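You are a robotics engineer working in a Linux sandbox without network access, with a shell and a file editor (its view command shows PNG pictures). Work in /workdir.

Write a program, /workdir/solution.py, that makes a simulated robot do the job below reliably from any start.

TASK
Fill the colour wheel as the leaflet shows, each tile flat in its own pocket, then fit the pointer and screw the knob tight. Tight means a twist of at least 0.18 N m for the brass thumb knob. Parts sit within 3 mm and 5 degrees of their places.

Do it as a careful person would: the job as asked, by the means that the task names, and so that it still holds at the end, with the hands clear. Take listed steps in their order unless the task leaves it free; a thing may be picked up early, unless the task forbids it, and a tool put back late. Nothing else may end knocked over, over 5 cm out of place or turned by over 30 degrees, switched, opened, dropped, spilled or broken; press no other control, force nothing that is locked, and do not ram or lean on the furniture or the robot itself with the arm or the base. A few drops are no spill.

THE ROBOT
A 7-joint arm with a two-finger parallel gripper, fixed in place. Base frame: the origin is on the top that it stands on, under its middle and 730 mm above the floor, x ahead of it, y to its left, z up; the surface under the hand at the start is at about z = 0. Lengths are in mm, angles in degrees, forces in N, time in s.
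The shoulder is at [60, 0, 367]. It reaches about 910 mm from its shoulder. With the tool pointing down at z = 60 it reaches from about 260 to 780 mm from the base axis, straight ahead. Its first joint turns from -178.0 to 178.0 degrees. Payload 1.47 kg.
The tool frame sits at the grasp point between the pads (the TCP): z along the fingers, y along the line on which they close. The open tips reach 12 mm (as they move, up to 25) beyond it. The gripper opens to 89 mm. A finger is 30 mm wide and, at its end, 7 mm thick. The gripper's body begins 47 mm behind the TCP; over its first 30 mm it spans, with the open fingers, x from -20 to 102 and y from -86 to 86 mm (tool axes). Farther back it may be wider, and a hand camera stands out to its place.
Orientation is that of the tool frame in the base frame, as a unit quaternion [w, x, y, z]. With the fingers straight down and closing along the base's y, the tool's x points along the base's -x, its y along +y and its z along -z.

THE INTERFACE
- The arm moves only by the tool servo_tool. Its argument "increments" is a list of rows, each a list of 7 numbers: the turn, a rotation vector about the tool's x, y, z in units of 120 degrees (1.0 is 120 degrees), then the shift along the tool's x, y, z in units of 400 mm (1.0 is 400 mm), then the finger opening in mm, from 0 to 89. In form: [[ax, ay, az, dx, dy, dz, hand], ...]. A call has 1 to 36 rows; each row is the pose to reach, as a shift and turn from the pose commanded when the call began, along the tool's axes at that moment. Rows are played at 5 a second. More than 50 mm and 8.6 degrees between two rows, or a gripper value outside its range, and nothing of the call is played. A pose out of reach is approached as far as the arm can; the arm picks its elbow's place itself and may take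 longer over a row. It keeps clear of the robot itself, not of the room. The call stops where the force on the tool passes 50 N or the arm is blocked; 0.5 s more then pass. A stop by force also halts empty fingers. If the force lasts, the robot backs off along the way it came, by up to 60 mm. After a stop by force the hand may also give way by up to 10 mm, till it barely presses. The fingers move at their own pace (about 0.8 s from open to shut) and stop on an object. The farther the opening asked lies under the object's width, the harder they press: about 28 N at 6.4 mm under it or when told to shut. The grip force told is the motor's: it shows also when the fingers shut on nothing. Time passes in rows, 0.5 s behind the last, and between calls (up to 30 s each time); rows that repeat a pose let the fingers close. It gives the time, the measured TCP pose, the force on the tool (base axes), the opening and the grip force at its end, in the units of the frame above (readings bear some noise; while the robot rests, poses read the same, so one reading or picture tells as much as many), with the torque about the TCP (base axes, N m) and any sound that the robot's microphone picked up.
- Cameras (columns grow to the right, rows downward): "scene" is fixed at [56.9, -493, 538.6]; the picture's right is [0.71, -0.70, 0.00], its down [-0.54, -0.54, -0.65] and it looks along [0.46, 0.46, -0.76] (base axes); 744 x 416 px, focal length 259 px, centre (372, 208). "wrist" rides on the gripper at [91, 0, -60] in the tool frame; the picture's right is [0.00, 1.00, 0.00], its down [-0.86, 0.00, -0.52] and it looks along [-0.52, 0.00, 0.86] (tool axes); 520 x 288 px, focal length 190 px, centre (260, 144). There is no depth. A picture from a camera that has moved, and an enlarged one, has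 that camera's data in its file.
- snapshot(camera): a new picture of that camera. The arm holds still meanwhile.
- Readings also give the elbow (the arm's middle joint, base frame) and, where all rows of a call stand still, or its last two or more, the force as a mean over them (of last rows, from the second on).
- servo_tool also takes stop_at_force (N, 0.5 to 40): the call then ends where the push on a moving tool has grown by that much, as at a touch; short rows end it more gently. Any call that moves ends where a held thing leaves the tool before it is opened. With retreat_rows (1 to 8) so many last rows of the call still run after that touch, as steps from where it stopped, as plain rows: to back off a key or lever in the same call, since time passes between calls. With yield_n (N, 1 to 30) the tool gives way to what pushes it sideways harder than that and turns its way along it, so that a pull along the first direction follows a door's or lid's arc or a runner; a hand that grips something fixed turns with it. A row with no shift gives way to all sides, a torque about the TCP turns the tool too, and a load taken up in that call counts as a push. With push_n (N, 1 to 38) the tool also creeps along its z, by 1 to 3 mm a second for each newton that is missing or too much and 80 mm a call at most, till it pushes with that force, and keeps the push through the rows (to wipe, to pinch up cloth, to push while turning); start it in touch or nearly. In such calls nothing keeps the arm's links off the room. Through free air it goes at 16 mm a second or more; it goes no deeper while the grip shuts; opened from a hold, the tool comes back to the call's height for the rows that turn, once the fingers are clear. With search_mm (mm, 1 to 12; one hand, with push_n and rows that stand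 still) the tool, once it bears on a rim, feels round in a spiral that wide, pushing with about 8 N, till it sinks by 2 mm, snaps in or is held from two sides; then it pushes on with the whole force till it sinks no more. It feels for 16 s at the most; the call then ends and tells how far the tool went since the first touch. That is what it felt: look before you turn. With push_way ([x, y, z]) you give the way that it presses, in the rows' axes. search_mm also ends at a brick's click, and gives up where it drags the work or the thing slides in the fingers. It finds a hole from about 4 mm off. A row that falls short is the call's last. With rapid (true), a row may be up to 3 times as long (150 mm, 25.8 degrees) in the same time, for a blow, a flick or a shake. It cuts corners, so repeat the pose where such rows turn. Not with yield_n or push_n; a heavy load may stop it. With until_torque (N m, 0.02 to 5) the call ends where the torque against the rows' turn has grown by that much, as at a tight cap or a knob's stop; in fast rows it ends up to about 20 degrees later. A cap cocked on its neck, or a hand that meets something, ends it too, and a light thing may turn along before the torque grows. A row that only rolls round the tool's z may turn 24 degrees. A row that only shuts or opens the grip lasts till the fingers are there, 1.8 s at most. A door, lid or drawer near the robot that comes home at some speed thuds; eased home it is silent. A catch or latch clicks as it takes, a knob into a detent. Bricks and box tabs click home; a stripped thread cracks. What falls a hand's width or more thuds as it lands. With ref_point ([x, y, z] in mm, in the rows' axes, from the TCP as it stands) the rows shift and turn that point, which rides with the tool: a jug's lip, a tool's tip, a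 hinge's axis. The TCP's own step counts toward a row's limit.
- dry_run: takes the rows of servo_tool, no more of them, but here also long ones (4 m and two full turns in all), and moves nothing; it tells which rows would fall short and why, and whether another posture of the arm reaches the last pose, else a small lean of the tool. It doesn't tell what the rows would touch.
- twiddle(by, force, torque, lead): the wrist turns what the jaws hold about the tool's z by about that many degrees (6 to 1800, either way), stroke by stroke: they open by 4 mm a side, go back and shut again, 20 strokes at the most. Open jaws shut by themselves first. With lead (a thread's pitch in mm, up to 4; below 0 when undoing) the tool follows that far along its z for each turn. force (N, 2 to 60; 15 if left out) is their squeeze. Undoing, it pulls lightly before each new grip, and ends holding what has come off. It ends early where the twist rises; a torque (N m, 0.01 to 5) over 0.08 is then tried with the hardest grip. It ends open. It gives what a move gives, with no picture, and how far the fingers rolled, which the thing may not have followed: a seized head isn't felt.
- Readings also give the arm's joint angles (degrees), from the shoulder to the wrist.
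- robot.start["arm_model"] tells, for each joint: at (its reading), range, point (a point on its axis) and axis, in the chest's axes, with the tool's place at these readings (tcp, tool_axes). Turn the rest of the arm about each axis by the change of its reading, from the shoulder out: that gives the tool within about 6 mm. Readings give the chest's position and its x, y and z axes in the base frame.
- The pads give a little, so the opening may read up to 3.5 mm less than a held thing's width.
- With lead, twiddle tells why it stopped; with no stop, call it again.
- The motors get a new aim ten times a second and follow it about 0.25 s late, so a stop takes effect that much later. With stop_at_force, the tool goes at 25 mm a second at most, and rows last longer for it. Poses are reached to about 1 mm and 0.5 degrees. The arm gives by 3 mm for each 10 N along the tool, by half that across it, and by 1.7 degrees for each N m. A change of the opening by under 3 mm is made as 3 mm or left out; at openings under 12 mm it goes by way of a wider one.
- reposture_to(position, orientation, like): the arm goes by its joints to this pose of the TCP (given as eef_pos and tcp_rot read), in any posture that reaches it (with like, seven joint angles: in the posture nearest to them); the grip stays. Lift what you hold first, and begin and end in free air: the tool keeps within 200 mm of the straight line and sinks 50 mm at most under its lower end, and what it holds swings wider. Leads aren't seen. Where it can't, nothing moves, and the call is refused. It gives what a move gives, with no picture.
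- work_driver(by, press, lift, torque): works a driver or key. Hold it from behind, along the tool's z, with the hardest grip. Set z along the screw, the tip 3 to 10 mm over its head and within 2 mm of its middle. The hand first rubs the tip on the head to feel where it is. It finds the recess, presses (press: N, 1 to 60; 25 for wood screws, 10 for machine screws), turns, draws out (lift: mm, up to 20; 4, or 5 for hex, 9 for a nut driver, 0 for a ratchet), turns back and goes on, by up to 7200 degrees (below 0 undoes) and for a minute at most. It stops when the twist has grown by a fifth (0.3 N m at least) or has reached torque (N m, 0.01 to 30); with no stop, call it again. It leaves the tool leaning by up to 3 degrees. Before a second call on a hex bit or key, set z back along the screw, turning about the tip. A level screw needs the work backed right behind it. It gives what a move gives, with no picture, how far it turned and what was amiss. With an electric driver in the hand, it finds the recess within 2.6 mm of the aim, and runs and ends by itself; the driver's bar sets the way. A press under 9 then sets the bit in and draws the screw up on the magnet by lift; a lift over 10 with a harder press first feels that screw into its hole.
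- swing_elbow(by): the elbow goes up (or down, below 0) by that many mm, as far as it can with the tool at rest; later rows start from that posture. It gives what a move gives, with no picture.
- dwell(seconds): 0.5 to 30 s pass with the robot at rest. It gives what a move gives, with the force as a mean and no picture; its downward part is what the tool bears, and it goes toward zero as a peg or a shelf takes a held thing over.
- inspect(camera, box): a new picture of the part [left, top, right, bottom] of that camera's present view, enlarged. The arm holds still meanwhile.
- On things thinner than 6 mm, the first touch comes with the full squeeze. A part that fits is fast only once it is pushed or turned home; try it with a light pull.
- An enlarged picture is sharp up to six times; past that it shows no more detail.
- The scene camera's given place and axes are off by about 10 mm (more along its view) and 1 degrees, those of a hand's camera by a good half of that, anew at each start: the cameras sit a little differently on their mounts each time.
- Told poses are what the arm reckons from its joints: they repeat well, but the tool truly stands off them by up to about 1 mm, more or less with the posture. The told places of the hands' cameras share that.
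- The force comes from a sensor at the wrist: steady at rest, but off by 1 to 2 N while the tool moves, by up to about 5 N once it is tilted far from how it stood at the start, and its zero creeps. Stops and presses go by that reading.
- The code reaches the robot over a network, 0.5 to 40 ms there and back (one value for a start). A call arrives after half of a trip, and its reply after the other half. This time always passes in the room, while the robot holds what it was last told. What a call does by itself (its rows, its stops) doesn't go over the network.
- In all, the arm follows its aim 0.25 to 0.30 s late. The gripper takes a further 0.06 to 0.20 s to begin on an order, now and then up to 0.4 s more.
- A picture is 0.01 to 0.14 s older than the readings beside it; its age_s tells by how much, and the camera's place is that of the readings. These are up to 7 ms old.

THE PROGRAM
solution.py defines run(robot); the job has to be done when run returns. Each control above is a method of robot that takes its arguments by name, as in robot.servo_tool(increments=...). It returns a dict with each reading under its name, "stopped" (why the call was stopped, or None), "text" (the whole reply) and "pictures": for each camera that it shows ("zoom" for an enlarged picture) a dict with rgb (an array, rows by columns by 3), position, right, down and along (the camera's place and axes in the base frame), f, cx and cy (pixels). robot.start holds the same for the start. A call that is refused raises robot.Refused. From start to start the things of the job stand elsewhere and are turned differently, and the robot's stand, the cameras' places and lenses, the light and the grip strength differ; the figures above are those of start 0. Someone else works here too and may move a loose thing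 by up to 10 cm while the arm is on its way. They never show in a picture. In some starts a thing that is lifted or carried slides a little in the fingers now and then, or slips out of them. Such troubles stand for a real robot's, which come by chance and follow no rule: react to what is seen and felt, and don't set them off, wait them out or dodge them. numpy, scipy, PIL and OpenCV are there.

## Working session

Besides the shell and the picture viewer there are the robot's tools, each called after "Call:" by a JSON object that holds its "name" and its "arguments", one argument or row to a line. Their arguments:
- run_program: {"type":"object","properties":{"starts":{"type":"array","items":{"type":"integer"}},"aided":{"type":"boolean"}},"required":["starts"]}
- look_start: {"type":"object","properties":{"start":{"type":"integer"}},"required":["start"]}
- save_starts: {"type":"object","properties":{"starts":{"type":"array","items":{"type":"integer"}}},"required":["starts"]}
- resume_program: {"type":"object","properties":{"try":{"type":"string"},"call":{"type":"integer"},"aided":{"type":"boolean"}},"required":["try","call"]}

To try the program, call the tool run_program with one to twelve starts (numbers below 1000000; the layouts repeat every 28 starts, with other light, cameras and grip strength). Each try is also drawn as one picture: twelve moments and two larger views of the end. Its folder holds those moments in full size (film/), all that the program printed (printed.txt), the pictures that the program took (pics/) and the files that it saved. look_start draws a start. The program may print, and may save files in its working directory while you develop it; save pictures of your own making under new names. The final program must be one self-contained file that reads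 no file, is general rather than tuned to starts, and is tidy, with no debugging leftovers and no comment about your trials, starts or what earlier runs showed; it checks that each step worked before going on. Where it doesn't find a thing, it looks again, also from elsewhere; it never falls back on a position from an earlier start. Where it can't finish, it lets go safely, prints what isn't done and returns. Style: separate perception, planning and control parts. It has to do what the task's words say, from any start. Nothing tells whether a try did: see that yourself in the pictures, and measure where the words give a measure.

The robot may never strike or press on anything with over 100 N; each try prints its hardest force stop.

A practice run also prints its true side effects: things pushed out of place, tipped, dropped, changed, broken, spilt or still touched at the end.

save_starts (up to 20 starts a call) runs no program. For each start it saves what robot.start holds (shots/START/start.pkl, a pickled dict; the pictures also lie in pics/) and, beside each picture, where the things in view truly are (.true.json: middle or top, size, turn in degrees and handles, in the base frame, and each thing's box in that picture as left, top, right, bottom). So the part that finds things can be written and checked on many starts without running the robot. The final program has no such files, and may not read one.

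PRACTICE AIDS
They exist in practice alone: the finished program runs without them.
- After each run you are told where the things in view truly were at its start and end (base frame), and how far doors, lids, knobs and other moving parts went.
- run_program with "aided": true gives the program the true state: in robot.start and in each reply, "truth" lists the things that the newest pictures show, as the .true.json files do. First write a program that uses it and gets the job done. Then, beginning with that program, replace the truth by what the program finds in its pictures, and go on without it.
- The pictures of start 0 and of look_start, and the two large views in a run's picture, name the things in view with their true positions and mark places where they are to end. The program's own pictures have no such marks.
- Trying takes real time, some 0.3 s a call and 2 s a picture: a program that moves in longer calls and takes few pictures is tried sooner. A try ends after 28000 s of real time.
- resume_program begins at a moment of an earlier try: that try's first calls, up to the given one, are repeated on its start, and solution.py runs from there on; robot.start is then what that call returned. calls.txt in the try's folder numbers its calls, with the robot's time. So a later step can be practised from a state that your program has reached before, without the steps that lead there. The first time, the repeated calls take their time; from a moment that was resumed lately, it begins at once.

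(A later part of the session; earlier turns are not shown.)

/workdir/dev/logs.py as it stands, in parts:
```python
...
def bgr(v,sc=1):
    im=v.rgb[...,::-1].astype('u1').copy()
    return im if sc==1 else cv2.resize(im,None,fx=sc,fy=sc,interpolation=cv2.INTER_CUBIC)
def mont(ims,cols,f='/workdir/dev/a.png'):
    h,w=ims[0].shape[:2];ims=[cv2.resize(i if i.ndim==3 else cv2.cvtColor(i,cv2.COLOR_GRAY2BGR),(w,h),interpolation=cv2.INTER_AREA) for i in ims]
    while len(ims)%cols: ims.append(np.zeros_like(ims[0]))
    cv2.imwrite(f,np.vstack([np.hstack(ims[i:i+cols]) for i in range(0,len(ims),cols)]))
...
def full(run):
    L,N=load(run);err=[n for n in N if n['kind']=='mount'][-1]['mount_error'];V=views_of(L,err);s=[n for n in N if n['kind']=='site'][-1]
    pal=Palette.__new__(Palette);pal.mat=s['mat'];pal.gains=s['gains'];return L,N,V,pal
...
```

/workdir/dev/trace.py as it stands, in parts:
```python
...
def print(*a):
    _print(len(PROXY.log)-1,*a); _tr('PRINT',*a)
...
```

```bash
cd /workdir/runs; sed -n '160,185p' 033_start129/trace.txt | cut -c1-200; sed -n '316,376p' 033_start129/calls.txt | tr '\n' ';'
```

```text
309 t607  press 2.40 0.20
313 t612  let go
316 t616  wheel [ 0.32 -0.37  0.44  0.2   0.08  0.08] 0.99
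316 t616  seated blue violet [-0.27  0.26 -0.29  0.04 -0.16 -0.24] 1.00
316 t616 FITTED blue violet
335 t652 measure blue tint 2 [ 135.58 -129.85   11.37] yaw -32.94 tilt 0.30 0.91
335 t652  grip blue tint w 14.00 swing 0 pitch 15.00 [-60. 152.  51.  17.  -4.  14.] [ -7. 320.  73.  72. -14.   5.]
337 t658  pre [-0.15 -0.27 -0.03  0.13  0.14  0.31] 0.83
338 t661 PRINT setback: the fingers met something on their way to the blue tint
345 t675  untwist [-53.  -13.7  -0.3 136.1  -0.2  57.3  90.2]
365 t711 measure blue tint 2 [ 135.9  -130.31   23.2 ] yaw -33.12 tilt 172.14 0.25
368 t721 measure blue tint 3 [ 135.26 -129.87   21.11] yaw -33.07 tilt 179.13 0.42
370 t727 measure blue tint 4 [ 135.28 -129.85   11.3 ] yaw -32.97 tilt 0.46 0.88
370 t727  grip blue tint w 14.00 swing 0 pitch 15.00 [-60. 152.  51.  17.  -4.  14.] [ -7. 320.  73.  72. -14.   5.]
372 t735  pre [ 0.31 -0.26  0.    0.14  0.19  0.19] 0.82
374 t739  picked 13.40 [ 2.1  0.2 -0.1]
376 t747  held 1 [-0.03 -0.12  0.06  0.01  0.04  0.36] 0.92
376 t747  wheel [-0.31 -0.53  0.14  0.04 -0.04 -0.22] 0.89
379 t751  held 1 [ 0.09 -0.04  0.03  0.04  0.2  -0.26] 0.99
379 t751  wheel [ 0.46 -0.39  0.3  -0.03 -0.    0.13] 0.89
381 t756  touch blue tint [-0.13  0.35 -0.25  0.19  0.1   0.13] 13.40
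385 t760  let go
388 t764  wheel [-0.37  0.34  0.11  0.07 -0.04 -0.08] 0.99
388 t764  seated blue tint [ 0.05  0.27 -0.42  0.15 -0.97 -0.1 ] 1.00
388 t764 FITTED blue tint
394 t774 measure red tint 2 [  67.83 -197.18   11.11] yaw -44.33 tilt 0.20 1.00
316 616.0 s inspect;317 619.0 s servo_tool;318 619.0 s inspect;319 621.7 s servo_tool;320 621.7 s snapshot;321 624.1 s servo_tool;322 624.1 s inspect;323 630.6 s servo_tool;324 630.7 s snapshot;325 634.6 s servo_tool;326 634.7 s snapshot;327 639.9 s servo_tool;328 639.9 s inspect;329 643.1 s servo_tool;330 643.2 s snapshot;331 646.5 s servo_tool;332 646.6 s inspect;333 650.6 s servo_tool;334 652.0 s reposture_to;335 652.0 s inspect;336 658.4 s servo_tool;337 658.4 s inspect;338 661.3 s servo_tool;339 662.5 s servo_tool;340 663.6 s servo_tool;341 670.0 s servo_tool;342 670.0 s inspect;343 671.4 s servo_tool;344 673.0 s servo_tool;345 674.8 s reposture_to;346 677.1 s servo_tool;347 677.2 s snapshot;348 679.8 s servo_tool;349 679.8 s inspect;350 685.9 s servo_tool;351 687.4 s reposture_to;352 687.4 s snapshot;353 690.7 s servo_tool;354 690.7 s snapshot;355 694.3 s servo_tool;356 695.8 s reposture_to;357 695.8 s snapshot;358 699.5 s servo_tool;359 699.6 s inspect;360 703.8 s servo_tool;361 703.8 s snapshot;362 707.0 s servo_tool;363 707.0 s inspect;364 711.0 s servo_tool;365 711.1 s inspect;366 719.2 s servo_tool;367 721.2 s servo_tool;368 721.2 s inspect;369 727.0 s servo_tool;370 727.1 s inspect;371 734.8 s servo_tool;372 734.9 s inspect;373 737.5 s servo_tool;374 739.1 s servo_tool;375 746.8 s servo_tool;376 746.8 s inspect;
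```

```bash
cd /workdir/dev; cat > t90.py <<'E'
from logs import *
L,N,V,pal=full('033_start129')
for i in (336,338,339,371,373,374):
    n,k,r=L[i]; print(i,n,{a:b for a,b in k.items() if a!='increments'},len(k.get('increments',[])),r.get('stopped'),np.round(r['eef_pos'],1),r['wrist_force'],r['joint angles'])
print(L[338][2]['text'][:600])
ims=[bgr(V[i]) for i in (318,322,328,332,335,337,342,349,359,363,365,368,370,372,320,347)]
mont(ims,4)
E
python t90.py
```

```text
336 servo_tool {} 14 None [ 144.2 -138.3   89.8] [0.1, -0.1, 0.1] [-82.6, -11.7, 32.7, 177.4, 9.0, 27.6, -16.6]
338 servo_tool {'stop_at_force': 4.0} 11 None [ 137.8 -132.5   54.9] [0.0, 0.1, 0.0] [-93.7, 4.5, 28.6, 176.3, -30.2, 15.6, 8.0]
339 servo_tool {} 3 None [ 137.8 -132.4   54.9] [0.1, 0.0, 0.1] [-93.7, 4.5, 28.6, 176.3, -30.1, 15.6, 8.0]
371 servo_tool {} 16 None [ 144.5 -137.6   89.5] [0.1, 0.0, 0.0] [-29.7, -11.3, -32.7, 177.0, -22.2, 28.9, 2.8]
373 servo_tool {'stop_at_force': 4.0} 10 None [ 138.1 -132.8   54.6] [0.0, 0.0, 0.0] [-25.2, 4.4, -30.3, 176.9, -4.6, 14.4, -8.2]
374 servo_tool {} 3 None [ 138.4 -132.8   54.5] [2.1, 0.2, -0.1] [-25.1, 4.5, -30.2, 176.9, -4.5, 14.4, -8.1]
time_s: 661.3
eef_pos: [137.8, -132.5, 54.9]
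tcp_rot: [-0.047, 0.923, -0.362, -0.121]
wrist_force: [0.0, 0.1, 0.0]
wrist_torque: [-0.02, 0.0, 0.0]
opening: 35.8
grasp_force: 0.0
joint angles: [-93.7, 4.5, 28.6, 176.3, -30.2, 15.6, 8.0]
elbow: [80.9, -71.1, 655.0]
out of reach, approached as far as the arm can: row 11 (row 11: the arm would meet the robot's body; short by 4.0 mm and 0.0 degrees)
joints allow a turn about the tool's z of: [10.0, 0.0]
chest position: [0.0, 0.2, 366.9]
chest axes: [[1.0, 0.0, 0.0], [0.0, 1.0, 0.0], [0.0, 0.0, 1.0]]
```

View /workdir/dev/a.png

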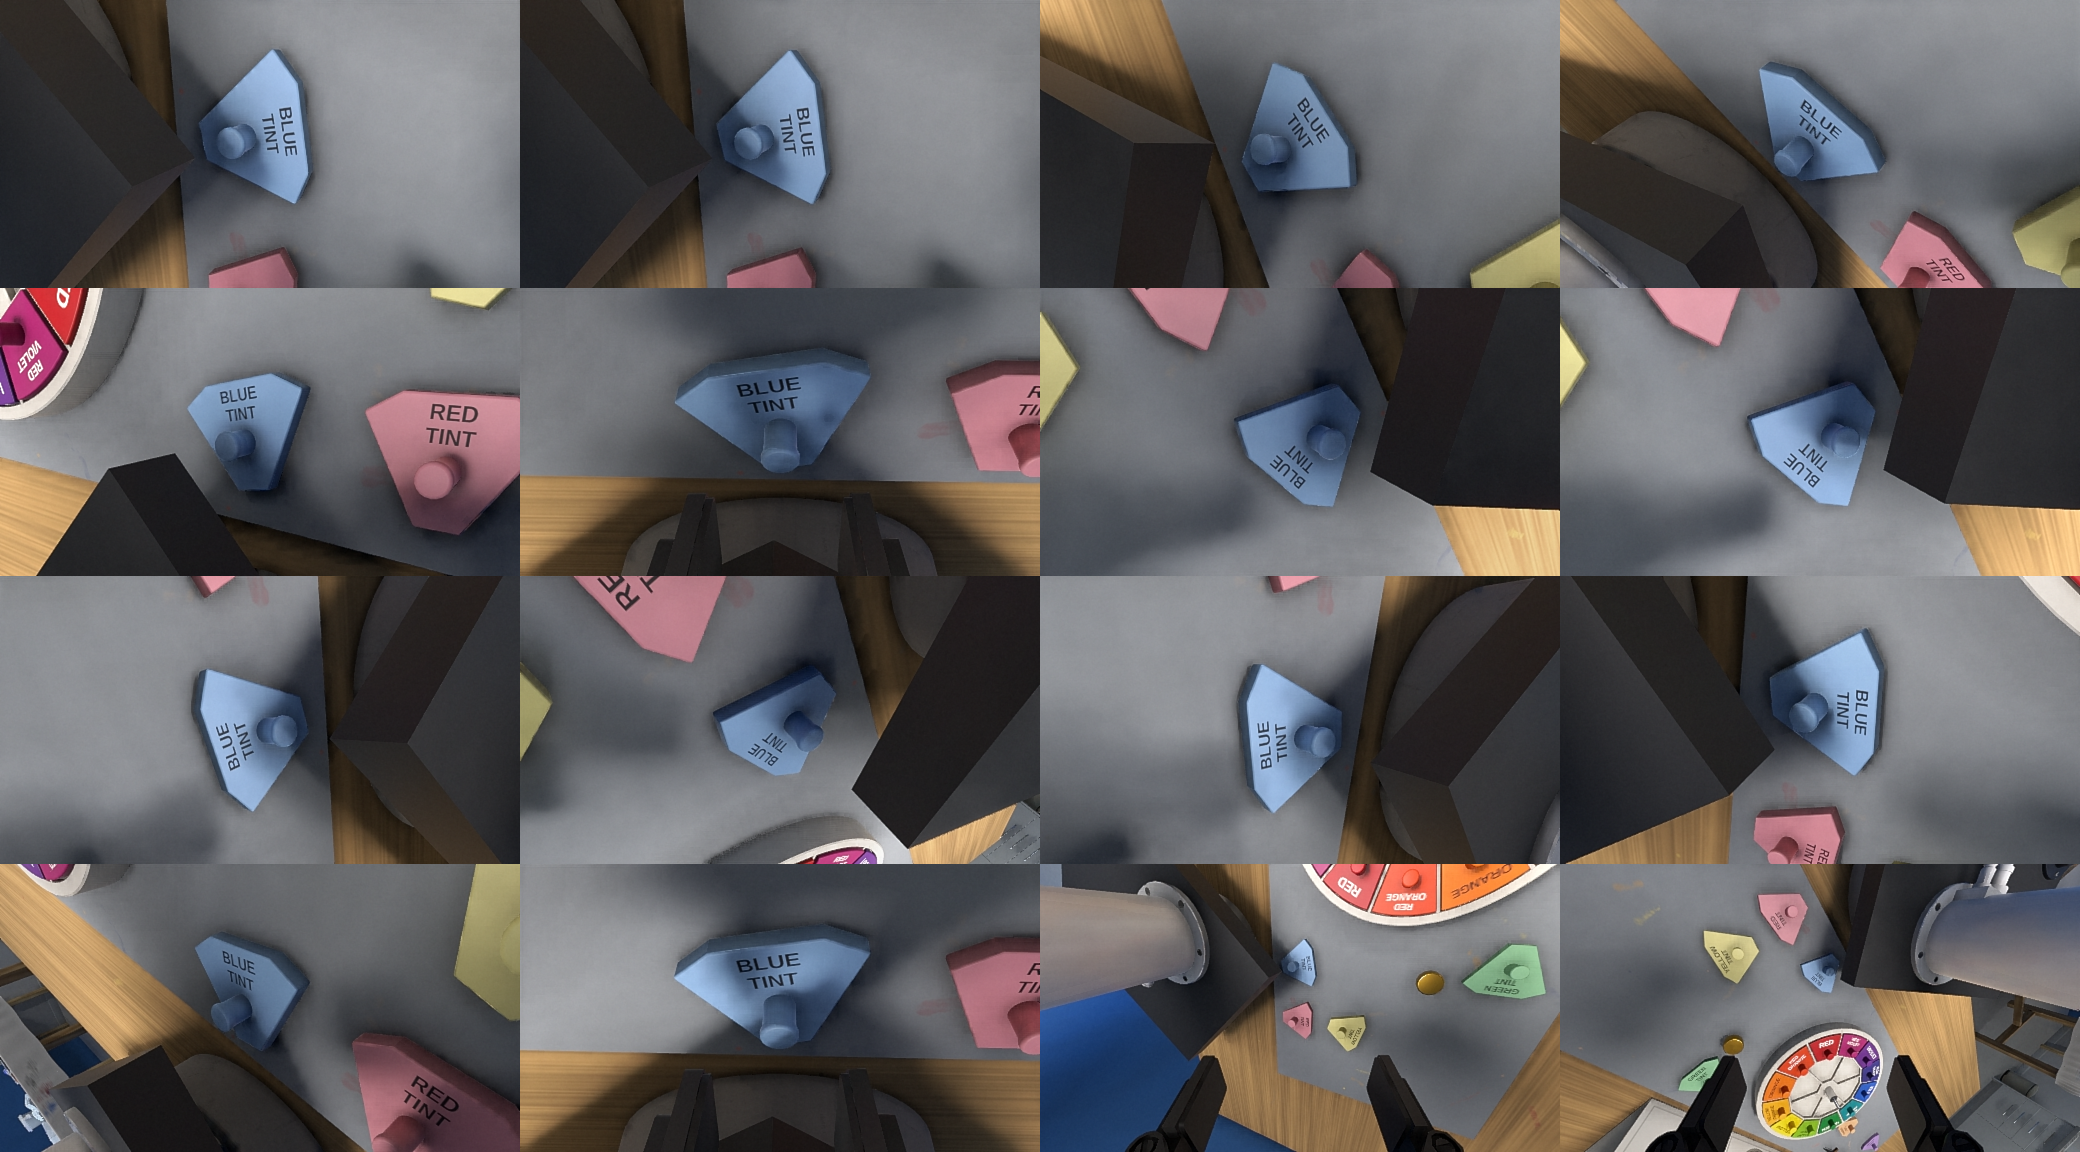

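```bash
cd /workdir/dev; cat src/34_parts.py src/45_site.py
```

```text
# ======================================================================================
# Perception: the loose parts
# ======================================================================================

COMPASS = ring(1.0, count=32)[:, :2]
UNSEEN = 5.0               # the doubt at which a sighting no longer counts


class Palette:
    """Tells colours apart in the light at hand, by taking the mat for grey."""

    def __init__(self, views, mat):
        self.mat = mat
        spots = level_grid((0, 0), 420, 12, 0).reshape(-1, 3)
        spots = apply(mat, spots[np.abs(spots[:, 1]) < MAT_SIZE[1] / 2 - 15])[None]
        seen = np.vstack([view.read(view.rgb, view.project(spots))[view.shows(view.project(spots))]
                          for view in views]) + 1
        darker = seen[seen.min(axis=1) < np.percentile(seen.min(axis=1), 55)]
        self.gains = 1 / np.median(darker / darker.mean(axis=1, keepdims=True), axis=0)

    def colours(self, view, blur=0.8):
        return chroma(cv2.GaussianBlur(view.rgb, (0, 0), blur) * self.gains)

    def wood(self, view, colours):
        """The colour that the table has in this view."""
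        usual = np.array([0.11, 0.29], np.float32)
        pixels = np.dstack(np.meshgrid(*(np.arange(0, size, 4) for size in colours.shape[1::-1])))
        beyond = (np.abs(apply(inv(self.mat), view.back_project(pixels, 0))[..., :2])
                  - np.array(MAT_SIZE) / 2).max(axis=2)
        picked = colours[::4, ::4][(beyond > 10) & (beyond < 200)]
        picked = picked[norm(picked - usual, axis=1) < 0.09]
        return np.median(picked, axis=0) if len(picked) > 200 else None


def paint_of(name):
    return chroma(np.array(TILE_COLOURS[name], np.float32))


def off_paint(name, colours):
    """How far colours lie off a tile's hue, and how strong they are beside its paint.

    The first counts for less where no tile of the same shape has a hue nearby.
    """
    paint = paint_of(name)
    room = min(norm(paint_of(other) - paint) for other in TILE_COLOURS
               if other != name and is_tint(other) == is_tint(name))
    return colours @ unit(paint[::-1] * (-1, 1)) / np.clip(room / 0.2, 1, 1.6), colours @ paint / (paint @ paint)


def colour_misfit(name, colour):
    """How unlike a tile's paint a colour is; gloss may make it paler, but keeps its hue."""
    sideways, strength = off_paint(name, colour)
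    return float(np.hypot(sideways / 0.02, np.log(max(strength, 0.01)) / 0.25))


def brassiness(colours, wood):
    """Positive where the colour is a deeper or greener yellow than the table's."""
    deeper = (colours - (0.0, 0.17) if wood is None else colours - wood) @ unit(np.array([-0.35, 1.0]))
    return np.minimum(deeper - 0.055, colours[..., 1] - 0.8 * np.abs(colours[..., 0]))


def darkness(view):
    return -np.log(view.rgb.max(axis=2) + 12)


def mask_of(name, view, colours, wood, leeway):
    """Where a view has the look of this part, and the areas in square mm that it may cover."""
    if name == "pointer":
        dark = cv2.morphologyEx(cv2.GaussianBlur(darkness(view), (0, 0), 0.7), cv2.MORPH_TOPHAT,
                                np.ones_like(view.disc(36)))
        return ((dark > 0.3) & (colours @ (0.6, 0.8) < 0.13)).astype(np.uint8), (1200, 7000)
    if name == "knob":
        mask = cv2.morphologyEx((brassiness(colours, wood) > 0).astype(np.uint8), cv2.MORPH_CLOSE, view.disc(3))
        cv2.drawContours(mask, cv2.findContours(mask, cv2.RETR_EXTERNAL, cv2.CHAIN_APPROX_NONE)[0], -1, 1, -1)
        return cv2.morphologyEx(mask, cv2.MORPH_OPEN, view.disc(5)), (350, 1600)
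    sideways, strength = off_paint(name, colours)
    mask = (np.abs(sideways) < leeway * (0.04 if is_tint(name) else 0.06)) & (strength > 0.5) & (strength < 2)
    if wood is not None:
        mask &= norm(colours - wood, axis=2) > 0.04
    mask = cv2.morphologyEx(mask.astype(np.uint8), cv2.MORPH_CLOSE, np.ones((3, 3)))
    return cv2.morphologyEx(mask, cv2.MORPH_OPEN, view.disc(3, least=5)), (600, 7000)


@dataclass
class Blob:
    """A patch of a view that may be a part."""
    view: View
    outline: np.ndarray
    colour: np.ndarray
    place: np.ndarray

    def extents(self):
        """How far the patch reaches in each direction, and where nothing hides its end."""
        reach = self.outline @ COMPASS.T
        ends = self.outline[reach.argmax(axis=0)]
        return reach.max(axis=0), self.view.shows(ends[:, None] + 2.5 * COMPASS[::4]).all(axis=1)


def find_blobs(names, view, palette, wheel):
    """Yields the name and the patch for all that looks like one of these parts and shows well.

    What a glossy tile mirrors shifts its hue, so each is also sought with more leeway.
    """
    colours = palette.colours(view)
    wood = palette.wood(view, colours)
    leeways = [(name, 1.0) for name in names] + [(name, 2.0) for name in names if name in TILE_COLOURS]
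    for name, leeway in leeways:
        mask, (least, most) = mask_of(name, view, colours, wood, leeway)
        for contour in cv2.findContours(mask & view.free, cv2.RETR_EXTERNAL, cv2.CHAIN_APPROX_NONE)[0]:
            hull = cv2.convexHull(contour)[:, 0].astype(float)
            ground = view.back_project(hull, MAT_TOP + WALL_TOP + 4)
            if norm(ground.mean(axis=0)[:2] - wheel[:2, 3]) > RIM_INSIDE:
                ground = view.back_project(hull, MAT_TOP + 6)
            if least < cv2.contourArea(ground[:, :2].astype(np.float32)) < most:
                inside = cv2.drawContours(np.zeros_like(mask), [contour], 0, 1, -1) & mask
                blob = Blob(view, hull, np.median(colours[inside > 0], axis=0),
                            (ground.min(axis=0) + ground.max(axis=0)) / 2)
                if blob.extents()[1].mean() > 0.6:
                    yield name, blob


def lying_turns(tilts, spins):
    """Orientations with each of the tilts in all directions, and each of the spins."""
    axes = [axis for tilt in tilts for axis in ring(tilt, count=12 if tilt % 180 else 1)]
    return np.array([turn(*axis) @ turn(z=spin) for axis in axes for spin in spins])


# The ways that parts may lie, each with how far its tilt may stray from level.
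UPRIGHT_TILE = lying_turns((0, 20), range(0, 360, 10)), 15
TOPPLED_TILE = lying_turns((55, 90, 125, 147, 180), range(0, 360, 15)), 120
LYING = {"pointer": (lying_turns((0,), range(0, 180, 6)), 3), "knob": (lying_turns((0, 20, 40, 60, 90, 180), (0,)), 90)}


def fit_outline(name, blobs, count, toppled=False):
    """Poses at which a part fills the outlines of its patches, each with its misfit in mm."""
    turns, tilt_spread = LYING.get(name, TOPPLED_TILE if toppled else UPRIGHT_TILE)
    corners = np.vstack(convex_pieces(name))
    middle = (corners.min(axis=0) + corners.max(axis=0)) / 2
    anchor = np.mean([blob.place for blob in blobs], axis=0)
    extents = [blob.extents() for blob in blobs]

    def misses(points):
        return [((blob.view.project(points) @ COMPASS[clear].T).max(axis=-2) - reach[clear])
                * blob.view.pixel_size(blob.place) for blob, (reach, clear) in zip(blobs, extents)]

    def cost(errors, axis):
        return np.log1p(errors ** 2).mean(axis=-1) + 0.03 * (angle_between(axis, UP) / tilt_spread) ** 2

    def refine(orientation):
        def placed(values):
            return shift(*anchor) @ nudge(values) @ orientation @ shift(*-middle)

        def residuals(values):
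            return np.concatenate(misses(apply(placed(values), corners)))

        values = solve(residuals, np.zeros(6), (30, 30, 6 * len(blobs) ** 2, tilt_spread, tilt_spread, 20), 1.5)
        return placed(values), float(np.sqrt(np.expm1(cost(residuals(values), placed(values)[:3, 2]))))

    rough = misses((corners - middle) @ turns[:, :3, :3].transpose(0, 2, 1) + anchor)
    centred = [errors - errors @ COMPASS[clear] @ np.linalg.pinv(COMPASS[clear])
               for errors, (_, clear) in zip(rough, extents)]
    likeliest = np.argsort(cost(np.hstack(centred), turns[:, :3, 2]))[:count]
    return sorted((refine(turns[index]) for index in likeliest), key=lambda result: result[1])


@dataclass
class Sighting:
    """A part as one view shows it; the lower the doubt, the better shape and colour match."""
    name: str
    blob: Blob
    pose: np.ndarray
    doubt: float


def blade_contrast(view, placed):
    """How much darker the pointer's middle line is than what lies on either side; a shadow's is not."""
    lines = view.project(apply(placed, [[(x, y, 3) for x in range(-60, 61, 10)] for y in (0, -24, 24)]))
    levels = [np.median(row[shown]) for row, shown in zip(view.read(darkness(view), lines), view.shows(lines))
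              if shown.any()]
    return levels[0] - max(levels[1:]) if len(levels) == 3 else 0.0


def best_outline(name, blob, dropped):
    """The pose and the misfit that suit a patch best; a tile that was dropped may have toppled."""
    fits = fit_outline(name, [blob], 3)
    if dropped and name in TILE_COLOURS:
        fits += fit_outline(name, [blob], 4, toppled=True)
    return min(fits, key=lambda fit: fit[1])


def sight_parts(names, view, palette, wheel, accepts, dropped):
    """The sightings of these parts in a view, among the patches that the given function accepts."""
    sightings = []
    for name, blob in find_blobs(names, view, palette, wheel):
        colour_doubt = colour_misfit(name, blob.colour) if name in TILE_COLOURS else 0.0
        if colour_doubt < 4.5 and accepts(name, blob):
            placed, misfit = best_outline(name, blob, name in dropped)
            allowed = (1.5 if name == "pointer" else 0.6) + 0.25 * view.pixel_size(blob.place)
            hidden = 1 - blob.extents()[1].mean()
            doubt = 0.6 * colour_doubt + misfit / allowed + 3 * hidden
            if (misfit < 2.5 * allowed and -15 < placed[2, 3] < 95
                    and (name != "pointer" or blade_contrast(view, placed) > 0.28)):
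                sightings.append(Sighting(name, blob, placed, doubt))
    return sightings


def best_blob_near(name, view, palette, wheel, place, dropped):
    """Of the patches about this place, the one that has most nearly the part's shape, or None."""
    near = [blob for _, blob in find_blobs([name], view, palette, wheel) if norm(blob.place - place) < 40]
    return min(near, key=lambda blob: best_outline(name, blob, dropped)[1], default=None)


def assign_parts(names, sightings):
    """Shares the sighted things out among the parts, one each; gives each part's best sighting.

    One close match counts for more than two poor ones.
    """
    things = []
    for sighting in sorted(sightings, key=lambda sighting: sighting.doubt):
        if sighting.name in names:
            same = [thing for thing in things if norm(thing[0].blob.place - sighting.blob.place) < 24]
            if same:
                same[0].append(sighting)
            else:
                things.append([sighting])
    doubts = [[min((s.doubt for s in thing if s.name == name), default=UNSEEN) for thing in things]
              for name in names]
    doubts = np.minimum(np.reshape(doubts, (len(names), len(things))), UNSEEN)
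    return {names[row]: next(s for s in things[column] if s.name == names[row])
            for row, column in zip(*linear_sum_assignment(np.log(doubts + 0.5))) if doubts[row, column] < UNSEEN}


class Site:
    """What is known of the things on the table, and the solids that they put in the way."""

    def __init__(self, wheel, mat):
        self.wheel, self.mat = wheel, mat
        self.leaflet = self.palette = None
        self.fitted, self.dropped, self.sightings, self.pointer_rests = [], [], [], []

    def unfitted(self):
        return [name for name in PARTS if name not in self.fitted]

    def loose(self):
        return assign_parts(self.unfitted(), self.sightings)

    def solids(self, without=None):
        solids = [TABLE, *ROBOT_STAND, *wheel_solids(self.wheel), *mat_solids(self.mat),
                  leaflet_solid(self.leaflet, self.mat), *self.pointer_rests]
        for name in self.fitted:
            solids += part_solids(name, self.wheel @ seat_of(name))
        for name, sighting in self.loose().items():
            if name != without:
                placed = shift(*sighting.blob.place[:2], MAT_TOP) @ turn(z=bearing(sighting.pose[:, 0]))
                solids += part_solids(name, placed, doubt=6.0)
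        return solids

    def is_open_to(self, view, place):
        """Whether a loose part could lie at this place and be seen there from above."""
        x, y, _ = apply(inv(self.mat), place)
        sight = view.eye - place
        line = place + sight * np.linspace(0, 0.8, 40)[:, None]
        return (abs(x) < MAT_SIZE[0] / 2 + 200 and abs(y + 50) < MAT_SIZE[1] / 2 + 200
                and norm(place[:2]) > 125 and place[0] > min(0, 100 - abs(place[1]) * 0.8)
                and angle_between(sight, UP) < 58 and sight_room(place, unit(sight)[None])[0] > 0
                and leaflet_solid(self.leaflet, self.mat).distance(line).min() > -5)

    def accepts(self, name, blob):
        """Whether a patch can be this loose part, and is not a tile that is already in the wheel."""
        taken = [*self.fitted, "yellow"] if name == "knob" else self.fitted
        seats = [apply(self.wheel @ seat_of(other), (5, 0, TILE_THICKNESS)) for other in taken
                 if other in TILE_COLOURS and name != "pointer" and colour_misfit(other, blob.colour) < 6]
        middle = blob.view.project(blob.place)
        return self.is_open_to(blob.view, blob.place) and all(
            norm(blob.view.back_project(middle, seat[2]) - seat) > 20 for seat in seats)

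    def note(self, view):
        """Adds what a view shows, and trusts older sightings less where it shows the table well."""
        def shown(place):
            around, sight = view.project(place + ring(45.0, count=8)), unit(view.eye - place)
            return (view.shows(around[None]).all() and self.is_open_to(view, place)
                    and angle_between(sight, UP) < 42 and sight_room(place, sight[None])[0] > 25)

        aged = [replace(sighting, doubt=sighting.doubt + 1.2 * shown(sighting.blob.place))
                for sighting in self.sightings]
        self.sightings = [sighting for sighting in aged if sighting.doubt < UNSEEN]
        self.sightings += sight_parts(self.unfitted(), view, self.palette, self.wheel, self.accepts, self.dropped)

    def forget(self, place):
        self.sightings = [sighting for sighting in self.sightings if norm((sighting.blob.place - place)[:2]) > 30]
```

```bash
cd /workdir/dev; cat src/30_perception.py; cat t73.py t84.py t87.py; tail -22 logs.py
```

```text
# ======================================================================================
# Perception: pictures and edges
# ======================================================================================

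def camera_pose(picture):
    axes = np.array([picture["right"], picture["down"], picture["along"]], float).T
    return pose(Rotation.from_matrix(axes).as_matrix(), picture["position"])


def fill_hull(mask, pixels, value):
    corners = np.round(np.clip(pixels, -4000, 4000) * 16).astype(np.int32)
    cv2.fillConvexPoly(mask, cv2.convexHull(corners), value, shift=4)


class View:
    """A picture, the pose of its camera and the mask of what the fingers leave free."""

    def __init__(self, picture, camera, tool=None, opening=None):
        self.rgb = picture["rgb"].astype(np.float32)
        self.camera, self.tool = camera, tool
        self.focal = picture["f"]
        self.centre = np.array([picture["cx"], picture["cy"]]) - 0.5
        self.free = np.zeros(self.rgb.shape[:2], np.uint8)
        self.free[2:-2, 2:-2] = 1
        if tool is not None:
            for corners in finger_boxes(opening):
                fill_hull(self.free, self.project(apply(tool, corners)), 0)

    @property
    def eye(self):
        return self.camera[:3, 3]

    def project(self, points):
        local = (points - self.eye) @ self.camera[:3, :3]
        return self.centre + self.focal * local[..., :2] / np.maximum(local[..., 2:], 1.0)

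    def pixel_size(self, points):
        """The width of a pixel in mm at the distance of each point."""
        return np.maximum((points - self.eye) @ self.camera[:3, 2], 1.0) / self.focal

    def disc(self, diameter, least=3):
        """A round kernel about this many mm wide on the table in the middle of the picture."""
        middle = self.back_project(np.array(self.free.shape[::-1]) / 2, MAT_TOP)
        size = int(np.clip(diameter / self.pixel_size(middle), least, 61)) | 1
        return cv2.getStructuringElement(cv2.MORPH_ELLIPSE, (size, size))

    def back_project(self, pixels, height):
        """Where the rays through these pixels meet a level plane."""
        slopes = (np.asarray(pixels) - self.centre) / self.focal
        rays = np.concatenate([slopes, np.ones_like(slopes[..., :1])], -1) @ self.camera[:3, :3].T
        return self.eye + rays * (height - self.eye[2]) / np.minimum(rays[..., 2:], -1e-3)

    def read(self, image, pixels):
        """The values of an image of this view at an array of pixels, rows by columns by 2."""
        pixels = np.clip(pixels, -9, 9999).astype(np.float32)
        return cv2.remap(image, pixels, None, cv2.INTER_LINEAR)

    def shows(self, pixels):
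        return self.read(self.free, pixels) > 0

    def cover(self, pieces, placed):
        """The mask of the pixels that convex pieces cover at this pose."""
        mask = np.zeros_like(self.free)
        for corners in pieces:
            fill_hull(mask, self.project(apply(placed, corners)), 1)
        return mask

    def without(self, pieces, placed):
        """This view with whatever lies behind the pieces left out."""
        rest = copy.copy(self)
        rest.free = self.free & ~cv2.dilate(self.cover(pieces, placed), self.disc(4))
        return rest


def level_grid(centre, half_width, step, height):
    """A square grid of points at one height; rows follow x and columns follow y."""
    offsets = np.arange(-half_width, half_width + step / 2, step)
    xs, ys = np.meshgrid(centre[0] + offsets, centre[1] + offsets, indexing="ij")
    return np.dstack([xs, ys, np.full_like(xs, height)])


def opponents(rgb):
    """Two colour values, red-green and yellow-blue, that are zero on all greys."""
    return rgb @ np.array([[0.707, -0.707, 0.0], [0.408, 0.408, -0.816]], np.float32).T


def chroma(rgb):
    """The opponent values in a scale that shade hardly changes."""
    return opponents(rgb) / (rgb.max(axis=-1, keepdims=True) + 8)


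def whiteness(view):
    """The weakest colour channel, which is high on white things only."""
    return view.rgb.min(axis=2) + 30


@dataclass
class Edges:
    """Model points, each with the place in a view where its edge was seen."""
    view: View
    points: np.ndarray
    pixels: np.ndarray
    normals: np.ndarray
    sought: int

    def errors(self, placed):
        """By how many mm the model, placed at this pose, misses the edges."""
        points = apply(placed, self.points)
        misses = np.sum((self.view.project(points) - self.pixels) * self.normals, axis=1)
        return misses * self.view.pixel_size(points)

    def centred(self, image):
        """These edges, each moved to the middle of its step in an image that blurs evenly."""
        if not len(self.pixels):
            return self
        offsets = np.arange(-3.0, 3.1, 0.5)
        lines = self.pixels[:, None] + self.normals[:, None] * offsets[:, None]
        profiles = self.view.read(cv2.GaussianBlur(image, (0, 0), 0.5), lines)
        profiles -= profiles[:, :1]
        step = profiles[:, -1:]
        inside = np.sum(profiles * step, axis=2) / (np.sum(step ** 2, axis=2) + 1e-3)
        moves = offsets[-1] + 0.25 - 0.5 * np.clip(inside, 0, 1).sum(axis=1)
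        return replace(self, pixels=self.pixels + self.normals * np.clip(moves, -2, 2)[:, None])

    def agreement(self, placed, tolerance):
        """The share of the edges sought that lie where the model has them."""
        limits = np.maximum(tolerance, 0.9 * self.view.pixel_size(apply(placed, self.points)))
        return np.sum(np.abs(self.errors(placed)) < limits) / max(self.sought, 20)


def find_edges(view, image, samples, placed, reach, least_step):
    """Looks within reach across each model edge for a step up of the image towards its left."""
    points, directions = samples
    world = apply(placed, points)
    pixels = view.project(world)
    along = unit(view.project(apply(placed, points + 0.1 * directions)) - pixels)
    normals = np.c_[along[:, 1], -along[:, 0]]
    reaches = np.clip(reach / view.pixel_size(world), 1.5, 40)
    offsets = np.arange(-np.ceil(reaches.max()) - 1.5, np.ceil(reaches.max()) + 1.6, 0.5)
    lines = pixels[:, None] + normals[:, None] * offsets[:, None]
    profiles = sum(view.read(image, lines + side * along[:, None]) for side in (-1.2, 0, 1.2)) / 3
    free = view.shows(lines)
    steps = np.where(free[:, 4:] & free[:, :-4], profiles[:, 4:] - profiles[:, :-4], np.inf)
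    before, step, after = steps[:, :-2], steps[:, 1:-1], steps[:, 2:]
    nearness = 1 - 0.6 * (offsets[3:-3] / reaches[:, None]) ** 2
    peaks = np.isfinite(step) & (step >= before) & (step > after) & (step > least_step)
    scores = np.where(peaks & (nearness > 0.39), step, 0) * nearness
    visible = free[:, len(offsets) // 2]
    rows = np.flatnonzero((scores.max(axis=1) > 0) & visible)
    best = rows, scores[rows].argmax(axis=1)
    fine = 0.25 * (before[best] - after[best]) / (before[best] - 2 * step[best] + after[best])
    seen = pixels[rows] + normals[rows] * (offsets[3:-3][best[1]] + fine)[:, None]
    return Edges(view, points[rows], seen, normals[rows], int(visible.sum()))


def fit_edges(search, place, spread, reaches):
    """Fits parameters so that a model meets its edges, searching ever closer round it.

    place(values) gives the model's pose for each view; search(poses, reach) gives the Edges
    of each view. Returns the values and, for each view, the share of edges that agree.
    """
    values = np.zeros(len(spread))
    for reach in reaches:
        found = search(place(values), reach)

        def residuals(trial):
            return np.concatenate([edges.errors(at) for edges, at in zip(found, place(trial))])

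        values = solve(residuals, values, spread, tolerance=reach / 5)
    return values, [edges.agreement(at, reaches[-1] / 2) for edges, at in zip(found, place(values))]


def level_nudge(values):
    return shift(values[0], values[1]) @ turn(z=values[2])


from logs import *
L,N,V,pal=full(sys.argv[1]);ims=[]
for c in map(int,sys.argv[2].split(',')):
    m=[n for n in N if n['kind'] in('measure','pre') and n['call']>=c][0];v=V[c];name=m['name'];P=m['pose']
    lk=likeness(name,v,pal,P);e=find_edges(v,lk,silhouette(convex_pieces(name),v,P),P,1.2,.08).centred(opponents(v.rgb*pal.gains))
    im=bgr(v);ims.append(im.copy());g=cv2.cvtColor(np.clip((lk+1.21)*210,0,255).astype('u1'),cv2.COLOR_GRAY2BGR)
    dots(g,v,sil(name,v,P),(0,0,255));dots(g,v,apply(P,e.points[np.abs(e.errors(P))<.6]),(0,255,0));ims.append(g)
    col=pal.colours(v);print(c,name,'paint',np.median(col[v.cover(convex_pieces(name),P)&v.free>0],0),'wood',pal.wood(v,col),'nominal',chroma(np.array(TILE_COLOURS[name],'f')))
    r=v.rgb*pal.gains;c2=chroma(cv2.GaussianBlur(r,(0,0),1));ims.append(np.clip(np.dstack([c2[...,1]*600,(c2[...,0]*1000),c2[...,0]*1000]),0,255).astype('u1'))
mont(ims,3)
from logs import *
run=sys.argv[1];names=sys.argv[2].split(',')
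L,N,V,pal=full(run);w=[n for n in N if n['kind']=='mount'][-1]['wheel'];c=[n for n in N if n['kind']=='site'][-1]['call']
ims=[]
for i in [i for i in sorted(V) if V[i].tool is not None and i<=c]+list(map(int,sys.argv[3:])):
    v=V[i];im=bgr(v)
    for s in sight_parts(names,v,pal,w,lambda n,b:True,()):
        print(i,s.name,s.blob.place,'doubt %.2f'%s.doubt,'col',s.blob.colour,s.name in TILE_COLOURS and '%.2f'%colour_misfit(s.name,s.blob.colour),'tilt %.0f'%tilt_of(s.pose),'px %.2f'%v.pixel_size(s.blob.place))
        cv2.polylines(im,[s.blob.outline.astype('i4')],True,(0,255,0) if s.name==names[0] else (255,0,0))
    cv2.putText(im,str(i),(5,15),0,.5,(255,255,255));ims.append(im)
mont(ims,3)
from logs import *
run=sys.argv[1];name=sys.argv[2];P=np.array(eval(sys.argv[3]));c0,c1=map(int,sys.argv[4:6])
L,N,V,pal=full(run);w=[n for n in N if n['kind']=='mount'][-1]['wheel'];s=[n for n in N if n['kind']=='site'][-1]
site=Site(w,s['mat']);site.leaflet=s['leaflet'];site.palette=pal
ims=[]
for i in sorted(V):
    v=V[i]
    if v.tool is None or not c0<=i<=c1 or not v.shows(v.project(P[None])[None]).all(): continue
    col=pal.colours(v);m,_=mask_of(name,v,col,pal.wood(v,col),1.0)
    u=v.project(P);c=np.median(col[v.cover([P+ring(14)],np.eye(4))>0],0)
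    bl=[b for _,b in find_blobs([name],v,pal,w) if norm(b.place-P)<50]
    print(i,'ang %.0f'%angle_between(v.eye-P,UP),'open',site.is_open_to(v,P),'col',c,off_paint(name,c),[(round(colour_misfit(name,b.colour),1),round(best_outline(name,b,False)[1],1),site.accepts(name,b)) for b in bl],[round(x.doubt,1) for x in sight_parts([name],v,pal,w,site.accepts,()) if norm(x.blob.place-P)<50])
    a=crop(v,[],P,60,200);vv=copy.copy(v);vv.rgb=np.dstack([m*255.]*3).astype('f4');b=crop(vv,[],P,60,200);cv2.putText(a,str(i),(5,20),0,.6,(255,255,255),2);ims+=[a,b]
mont(ims[:48],8)
    cv2.imwrite(f,np.vstack([np.hstack(ims[i:i+cols]) for i in range(0,len(ims),cols)]))
def truth(s):
    T={}
    for c in ('scene','wrist'):
        for t in json.load(open(f'/workdir/shots/{s%28}/pics/000_{c}.true.json'))['things']: T[t['name'].removesuffix(' tile')]=t
    return T
def dots(im,v,P,col=(0,255,0),sc=1,r=0.8):
    for u in (v.project(P)+.5)*sc-.5:
        if abs(u).max()<1e4: cv2.circle(im,(int(u[0]*16),int(u[1]*16)),int(r*16),col,-1,cv2.LINE_AA,4)
    return im
def full(run):
    L,N=load(run);err=[n for n in N if n['kind']=='mount'][-1]['mount_error'];V=views_of(L,err);s=[n for n in N if n['kind']=='site'][-1]
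    pal=Palette.__new__(Palette);pal.mat=s['mat'];pal.gains=s['gains'];return L,N,V,pal
def recal(run):
    L,N,V,pal=full(run);V=views_of(L,np.eye(4));views=[V[i] for i in sorted(V) if V[i].tool is not None][:5]
    e,w,s=calibrate_mount(views,[find_wheel(v) for v in views]);return L,N,views_of(L,e),pal
def crop(v,marks,centre,half,size=390,sc=5):
    im=bgr(v,sc);im=(255*(im/255.)**0.7).astype('u1')
    for P,col in marks: dots(im,v,P,col,sc,r=1.6*half/24/v.pixel_size(centre)/6+0.4)
    u=(v.project(centre)+.5)*sc;h=int(half/v.pixel_size(centre)*sc)
    return cv2.resize(cv2.getRectSubPix(im,(2*h,2*h),tuple(u)),(size,size),interpolation=cv2.INTER_AREA)
def sil(name,v,at): return apply(at,silhouette(convex_pieces(name),v,at)[0])
```

```bash
cd /workdir/dev; python t87.py 033_start129 "blue tint" "(150,-139,18)" 1 372
```

```text
5 ang 32 open True col [-0.1  -0.19] (np.float64(-0.0022929457228517015), np.float32(1.0093501)) [(0.1, 1.3, True), (0.1, 1.3, True)] [np.float64(2.2), np.float64(2.2)]
7 ang 45 open True col [-0.1  -0.19] (np.float64(-0.003362102846754708), np.float32(1.0293276)) [(0.2, 0.6, True), (0.2, 0.6, True)] [np.float64(0.8), np.float64(0.8)]
9 ang 49 open True col [-0.11 -0.19] (np.float64(-0.0044727325390069555), np.float32(1.0285765)) [(0.1, 0.8, True), (0.1, 0.8, True)] [np.float64(1.7), np.float64(1.7)]
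12 ang 52 open True col [-0.11 -0.2 ] (np.float64(-0.004084076338336324), np.float32(1.0568467)) [(0.3, 0.8, True), (0.3, 0.8, True)] [np.float64(1.0), np.float64(1.0)]
14 ang 37 open True col [-0.1  -0.19] (np.float64(-0.0024711195916270797), np.float32(1.0023936)) [(0.1, 1.0, True), (0.1, 1.0, True)] [np.float64(1.0), np.float64(1.0)]
18 ang 45 open True col [-0.11 -0.2 ] (np.float64(-0.004222410837128186), np.float32(1.051864)) [(0.2, 1.0, True), (0.2, 1.0, True)] [np.float64(1.0), np.float64(1.0)]
20 ang 29 open True col [-0.09 -0.17] (np.float64(-0.0015319710343816436), np.float32(0.91849566)) [(0.3, 1.3, True), (0.3, 1.3, True)] [np.float64(1.3), np.float64(1.3)]
23 ang 33 open True col [-0.09 -0.18] (np.float64(5.5579380145208766e-05), np.float32(0.95645237)) [(0.1, 1.9, True), (0.1, 1.9, True)] [np.float64(1.9), np.float64(1.9)]
25 ang 49 open True col [-0.11 -0.23] (np.float64(0.007853633601164537), np.float32(1.1709789)) [(0.7, 1.7, True), (0.7, 1.7, True)] [np.float64(3.1), np.float64(3.1)]
29 ang 41 open True col [-0.1  -0.19] (np.float64(-0.0022217763745471853), np.float32(1.0142659)) [(0.1, 1.9, True), (0.1, 1.9, True)] [np.float64(2.0), np.float64(2.0)]
31 ang 49 open True col [-0.1 -0.2] (np.float64(-0.003435920421726995), np.float32(1.0371484)) [(0.2, 1.3, True), (0.2, 1.3, True)] [np.float64(1.2), np.float64(1.2)]
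71 ang 53 open True col [-0.1  -0.19] (np.float64(-0.002469501177334969), np.float32(1.0247015)) [(0.2, 0.4, True), (0.2, 0.4, True)] [np.float64(0.5), np.float64(0.5)]
74 ang 63 open False col [-0.1  -0.19] (np.float64(-0.0034206457282892483), np.float32(1.0167109)) [(0.2, 0.3, np.False_), (0.2, 0.3, np.False_)] []
82 ang 33 open True col [-0.1 -0.2] (np.float64(-0.0023059024306586766), np.float32(1.0363708)) [] []
112 ang 69 open False col [-0.1  -0.19] (np.float64(0.0015247060998645567), np.float32(0.99903226)) [(0.4, 1.1, np.False_)] []
117 ang 68 open False col [-0.11 -0.2 ] (np.float64(-0.004233526801117156), np.float32(1.0353234)) [(0.1, 0.7, np.False_), (0.1, 0.7, np.False_)] []
120 ang 75 open False col [ 0.02 -0.12] (np.float64(0.06191413988595553), np.float32(0.44985607)) [] []
139 ang 59 open False col [-0.11 -0.2 ] (np.float64(-0.0038742930220836387), np.float32(1.0766178)) [(0.3, 0.9, np.False_), (0.3, 0.9, np.False_)] []
142 ang 68 open False col [-0.11 -0.2 ] (np.float64(-0.004653071849085993), np.float32(1.0360881)) [(0.3, 0.8, np.False_), (0.3, 0.8, np.False_)] []
163 ang 52 open True col [-0.1  -0.19] (np.float64(-0.0020210152861856305), np.float32(1.0083055)) [(0.1, 0.4, True), (0.1, 0.4, True)] [np.float64(0.5), np.float64(0.5)]
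176 ang 31 open True col [-0.09 -0.17] (np.float64(0.0010063851321573387), np.float32(0.9132013)) [(0.3, 2.1, True), (0.3, 2.1, True)] []
178 ang 47 open True col [-0.1  -0.18] (np.float64(-0.0042958739734833724), np.float32(0.93343866)) [(0.1, 0.3, True)] [np.float64(1.4)]
183 ang 52 open True col [-0.1 -0.2] (np.float64(-0.0020025859946216635), np.float32(1.0518599)) [(0.4, 0.3, True), (0.4, 0.3, True)] [np.float64(1.5), np.float64(1.7)]
188 ang 57 open True col [-0.1 -0.2] (np.float64(0.006536972831868536), np.float32(1.0538448)) [(0.6, 0.9, True), (0.6, 0.9, True)] [np.float64(1.3), np.float64(1.3)]
191 ang 67 open False col [-0.1 -0.2] (np.float64(-0.002245658872390609), np.float32(1.0437362)) [(0.4, 0.9, np.False_), (0.4, 0.8, np.False_)] []
210 ang 51 open True col [-0.1  -0.19] (np.float64(-0.0036614986304538146), np.float32(1.0241795)) [(0.2, 0.3, True), (0.2, 0.3, True)] [np.float64(0.7), np.float64(0.7)]
213 ang 60 open False col [-0.11 -0.2 ] (np.float64(-0.005056972238391779), np.float32(1.036803)) [] []
221 ang 46 open True col [-0.1  -0.19] (np.float64(-0.003707534422961679), np.float32(1.0094646)) [] []
231 ang 56 open True col [-0.11 -0.2 ] (np.float64(-0.0038715064509079484), np.float32(1.0423304)) [(0.3, 0.3, True), (0.3, 0.3, True)] [np.float64(1.0), np.float64(1.0)]
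274 ang 62 open False col [-0.11 -0.2 ] (np.float64(-0.0034183391139190923), np.float32(1.0449826)) [(0.3, 0.7, np.False_), (0.3, 0.7, np.False_)] []
296 ang 58 open False col [-0.11 -0.21] (np.float64(-0.002001414829147904), np.float32(1.1060137)) [(0.4, 1.0, np.False_), (0.4, 1.0, np.False_)] []
318 ang 22 open True col [-0.09 -0.18] (np.float64(0.001133761488745618), np.float32(0.9159516)) [(0.2, 2.4, True), (0.2, 2.4, True)] []
320 ang 24 open True col [-0.09 -0.17] (np.float64(-0.00015990428289631295), np.float32(0.8927557)) [(0.4, 0.7, True), (0.4, 0.7, True)] [np.float64(0.9), np.float64(0.9)]
322 ang 23 open True col [-0.09 -0.18] (np.float64(0.0009260485087716873), np.float32(0.9190077)) [(0.2, 2.3, True), (0.2, 2.3, True)] []
326 ang 51 open True col [-0.11 -0.2 ] (np.float64(-0.003755422209390827), np.float32(1.0433408)) [(0.2, 1.1, True), (0.2, 1.1, True)] [np.float64(1.2), np.float64(1.2)]
328 ang 29 open True col [-0.1  -0.19] (np.float64(0.0002814869250467739), np.float32(0.9859528)) [(0.1, 1.9, True), (0.1, 1.9, True)] []
330 ang 29 open True col [-0.09 -0.18] (np.float64(-0.0008930173951861036), np.float32(0.93413323)) [(0.2, 0.6, True), (0.2, 0.6, True)] [np.float64(0.7), np.float64(0.7)]
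332 ang 46 open True col [-0.1 -0.2] (np.float64(-0.002008713907385631), np.float32(1.0445111)) [(0.3, 0.9, True), (0.3, 0.9, True)] [np.float64(1.5), np.float64(1.5)]
335 ang 37 open True col [-0.1  -0.19] (np.float64(-0.002327785260445497), np.float32(0.9974468)) [(0.1, 1.1, True), (0.1, 1.1, True)] [np.float64(1.7), np.float64(1.7)]
337 ang 43 open True col [-0.11 -0.24] (np.float64(0.00935172438860389), np.float32(1.2470367)) [(0.7, 1.4, True), (0.7, 1.4, True)] [np.float64(2.4), np.float64(2.4)]
342 ang 28 open True col [-0.1  -0.21] (np.float64(0.004732076852877503), np.float32(1.0799563)) [(0.4, 3.1, True), (0.4, 3.1, True)] []
347 ang 28 open True col [-0.09 -0.18] (np.float64(0.0004191954791449366), np.float32(0.931987)) [(0.3, 1.7, True), (0.3, 1.7, True)] [np.float64(1.9), np.float64(1.9)]
349 ang 27 open True col [-0.09 -0.18] (np.float64(0.00217125087371656), np.float32(0.94355047)) [(0.2, 3.0, True), (0.2, 3.0, True)] []
357 ang 26 open True col [-0.09 -0.17] (np.float64(3.148153728995844e-05), np.float32(0.90785134)) [(0.3, 1.4, True), (0.3, 1.4, True)] [np.float64(1.6), np.float64(1.6)]
359 ang 27 open True col [-0.09 -0.17] (np.float64(0.001408187139233951), np.float32(0.88544834)) [(0.4, 2.0, True), (0.4, 2.0, True)] []
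361 ang 43 open True col [-0.1  -0.19] (np.float64(-0.0018660622597676823), np.float32(0.9890507)) [(0.1, 0.9, True), (0.1, 0.9, True)] [np.float64(0.9), np.float64(0.9)]
363 ang 50 open True col [-0.1 -0.2] (np.float64(-0.0018373677486668305), np.float32(1.0551783)) [(0.2, 1.6, True), (0.3, 1.6, True)] [np.float64(2.4), np.float64(2.4)]
365 ang 33 open True col [-0.09 -0.17] (np.float64(0.00014520056041285634), np.float32(0.91463125)) [(0.2, 1.9, True), (0.2, 1.9, True)] []
368 ang 30 open True col [-0.1  -0.18] (np.float64(-0.002655645768765768), np.float32(0.9486651)) [(0.2, 2.1, True), (0.2, 2.1, True)] []
370 ang 55 open True col [-0.11 -0.2 ] (np.float64(-0.002085540602066512), np.float32(1.0757484)) [(0.4, 1.2, True), (0.4, 1.2, True)] [np.float64(1.9), np.float64(1.9)]
372 ang 43 open True col [-0.11 -0.21] (np.float64(0.0027765342171027136), np.float32(1.1142665)) [(0.2, 1.6, True), (0.2, 1.6, True)] [np.float64(2.5), np.float64(2.5)]
```

```bash
cd /workdir/dev; python t87.py 033_start129 "blue tint" "(150,-139,18)" 316 372 >/dev/null
```

```text
(no output)
```

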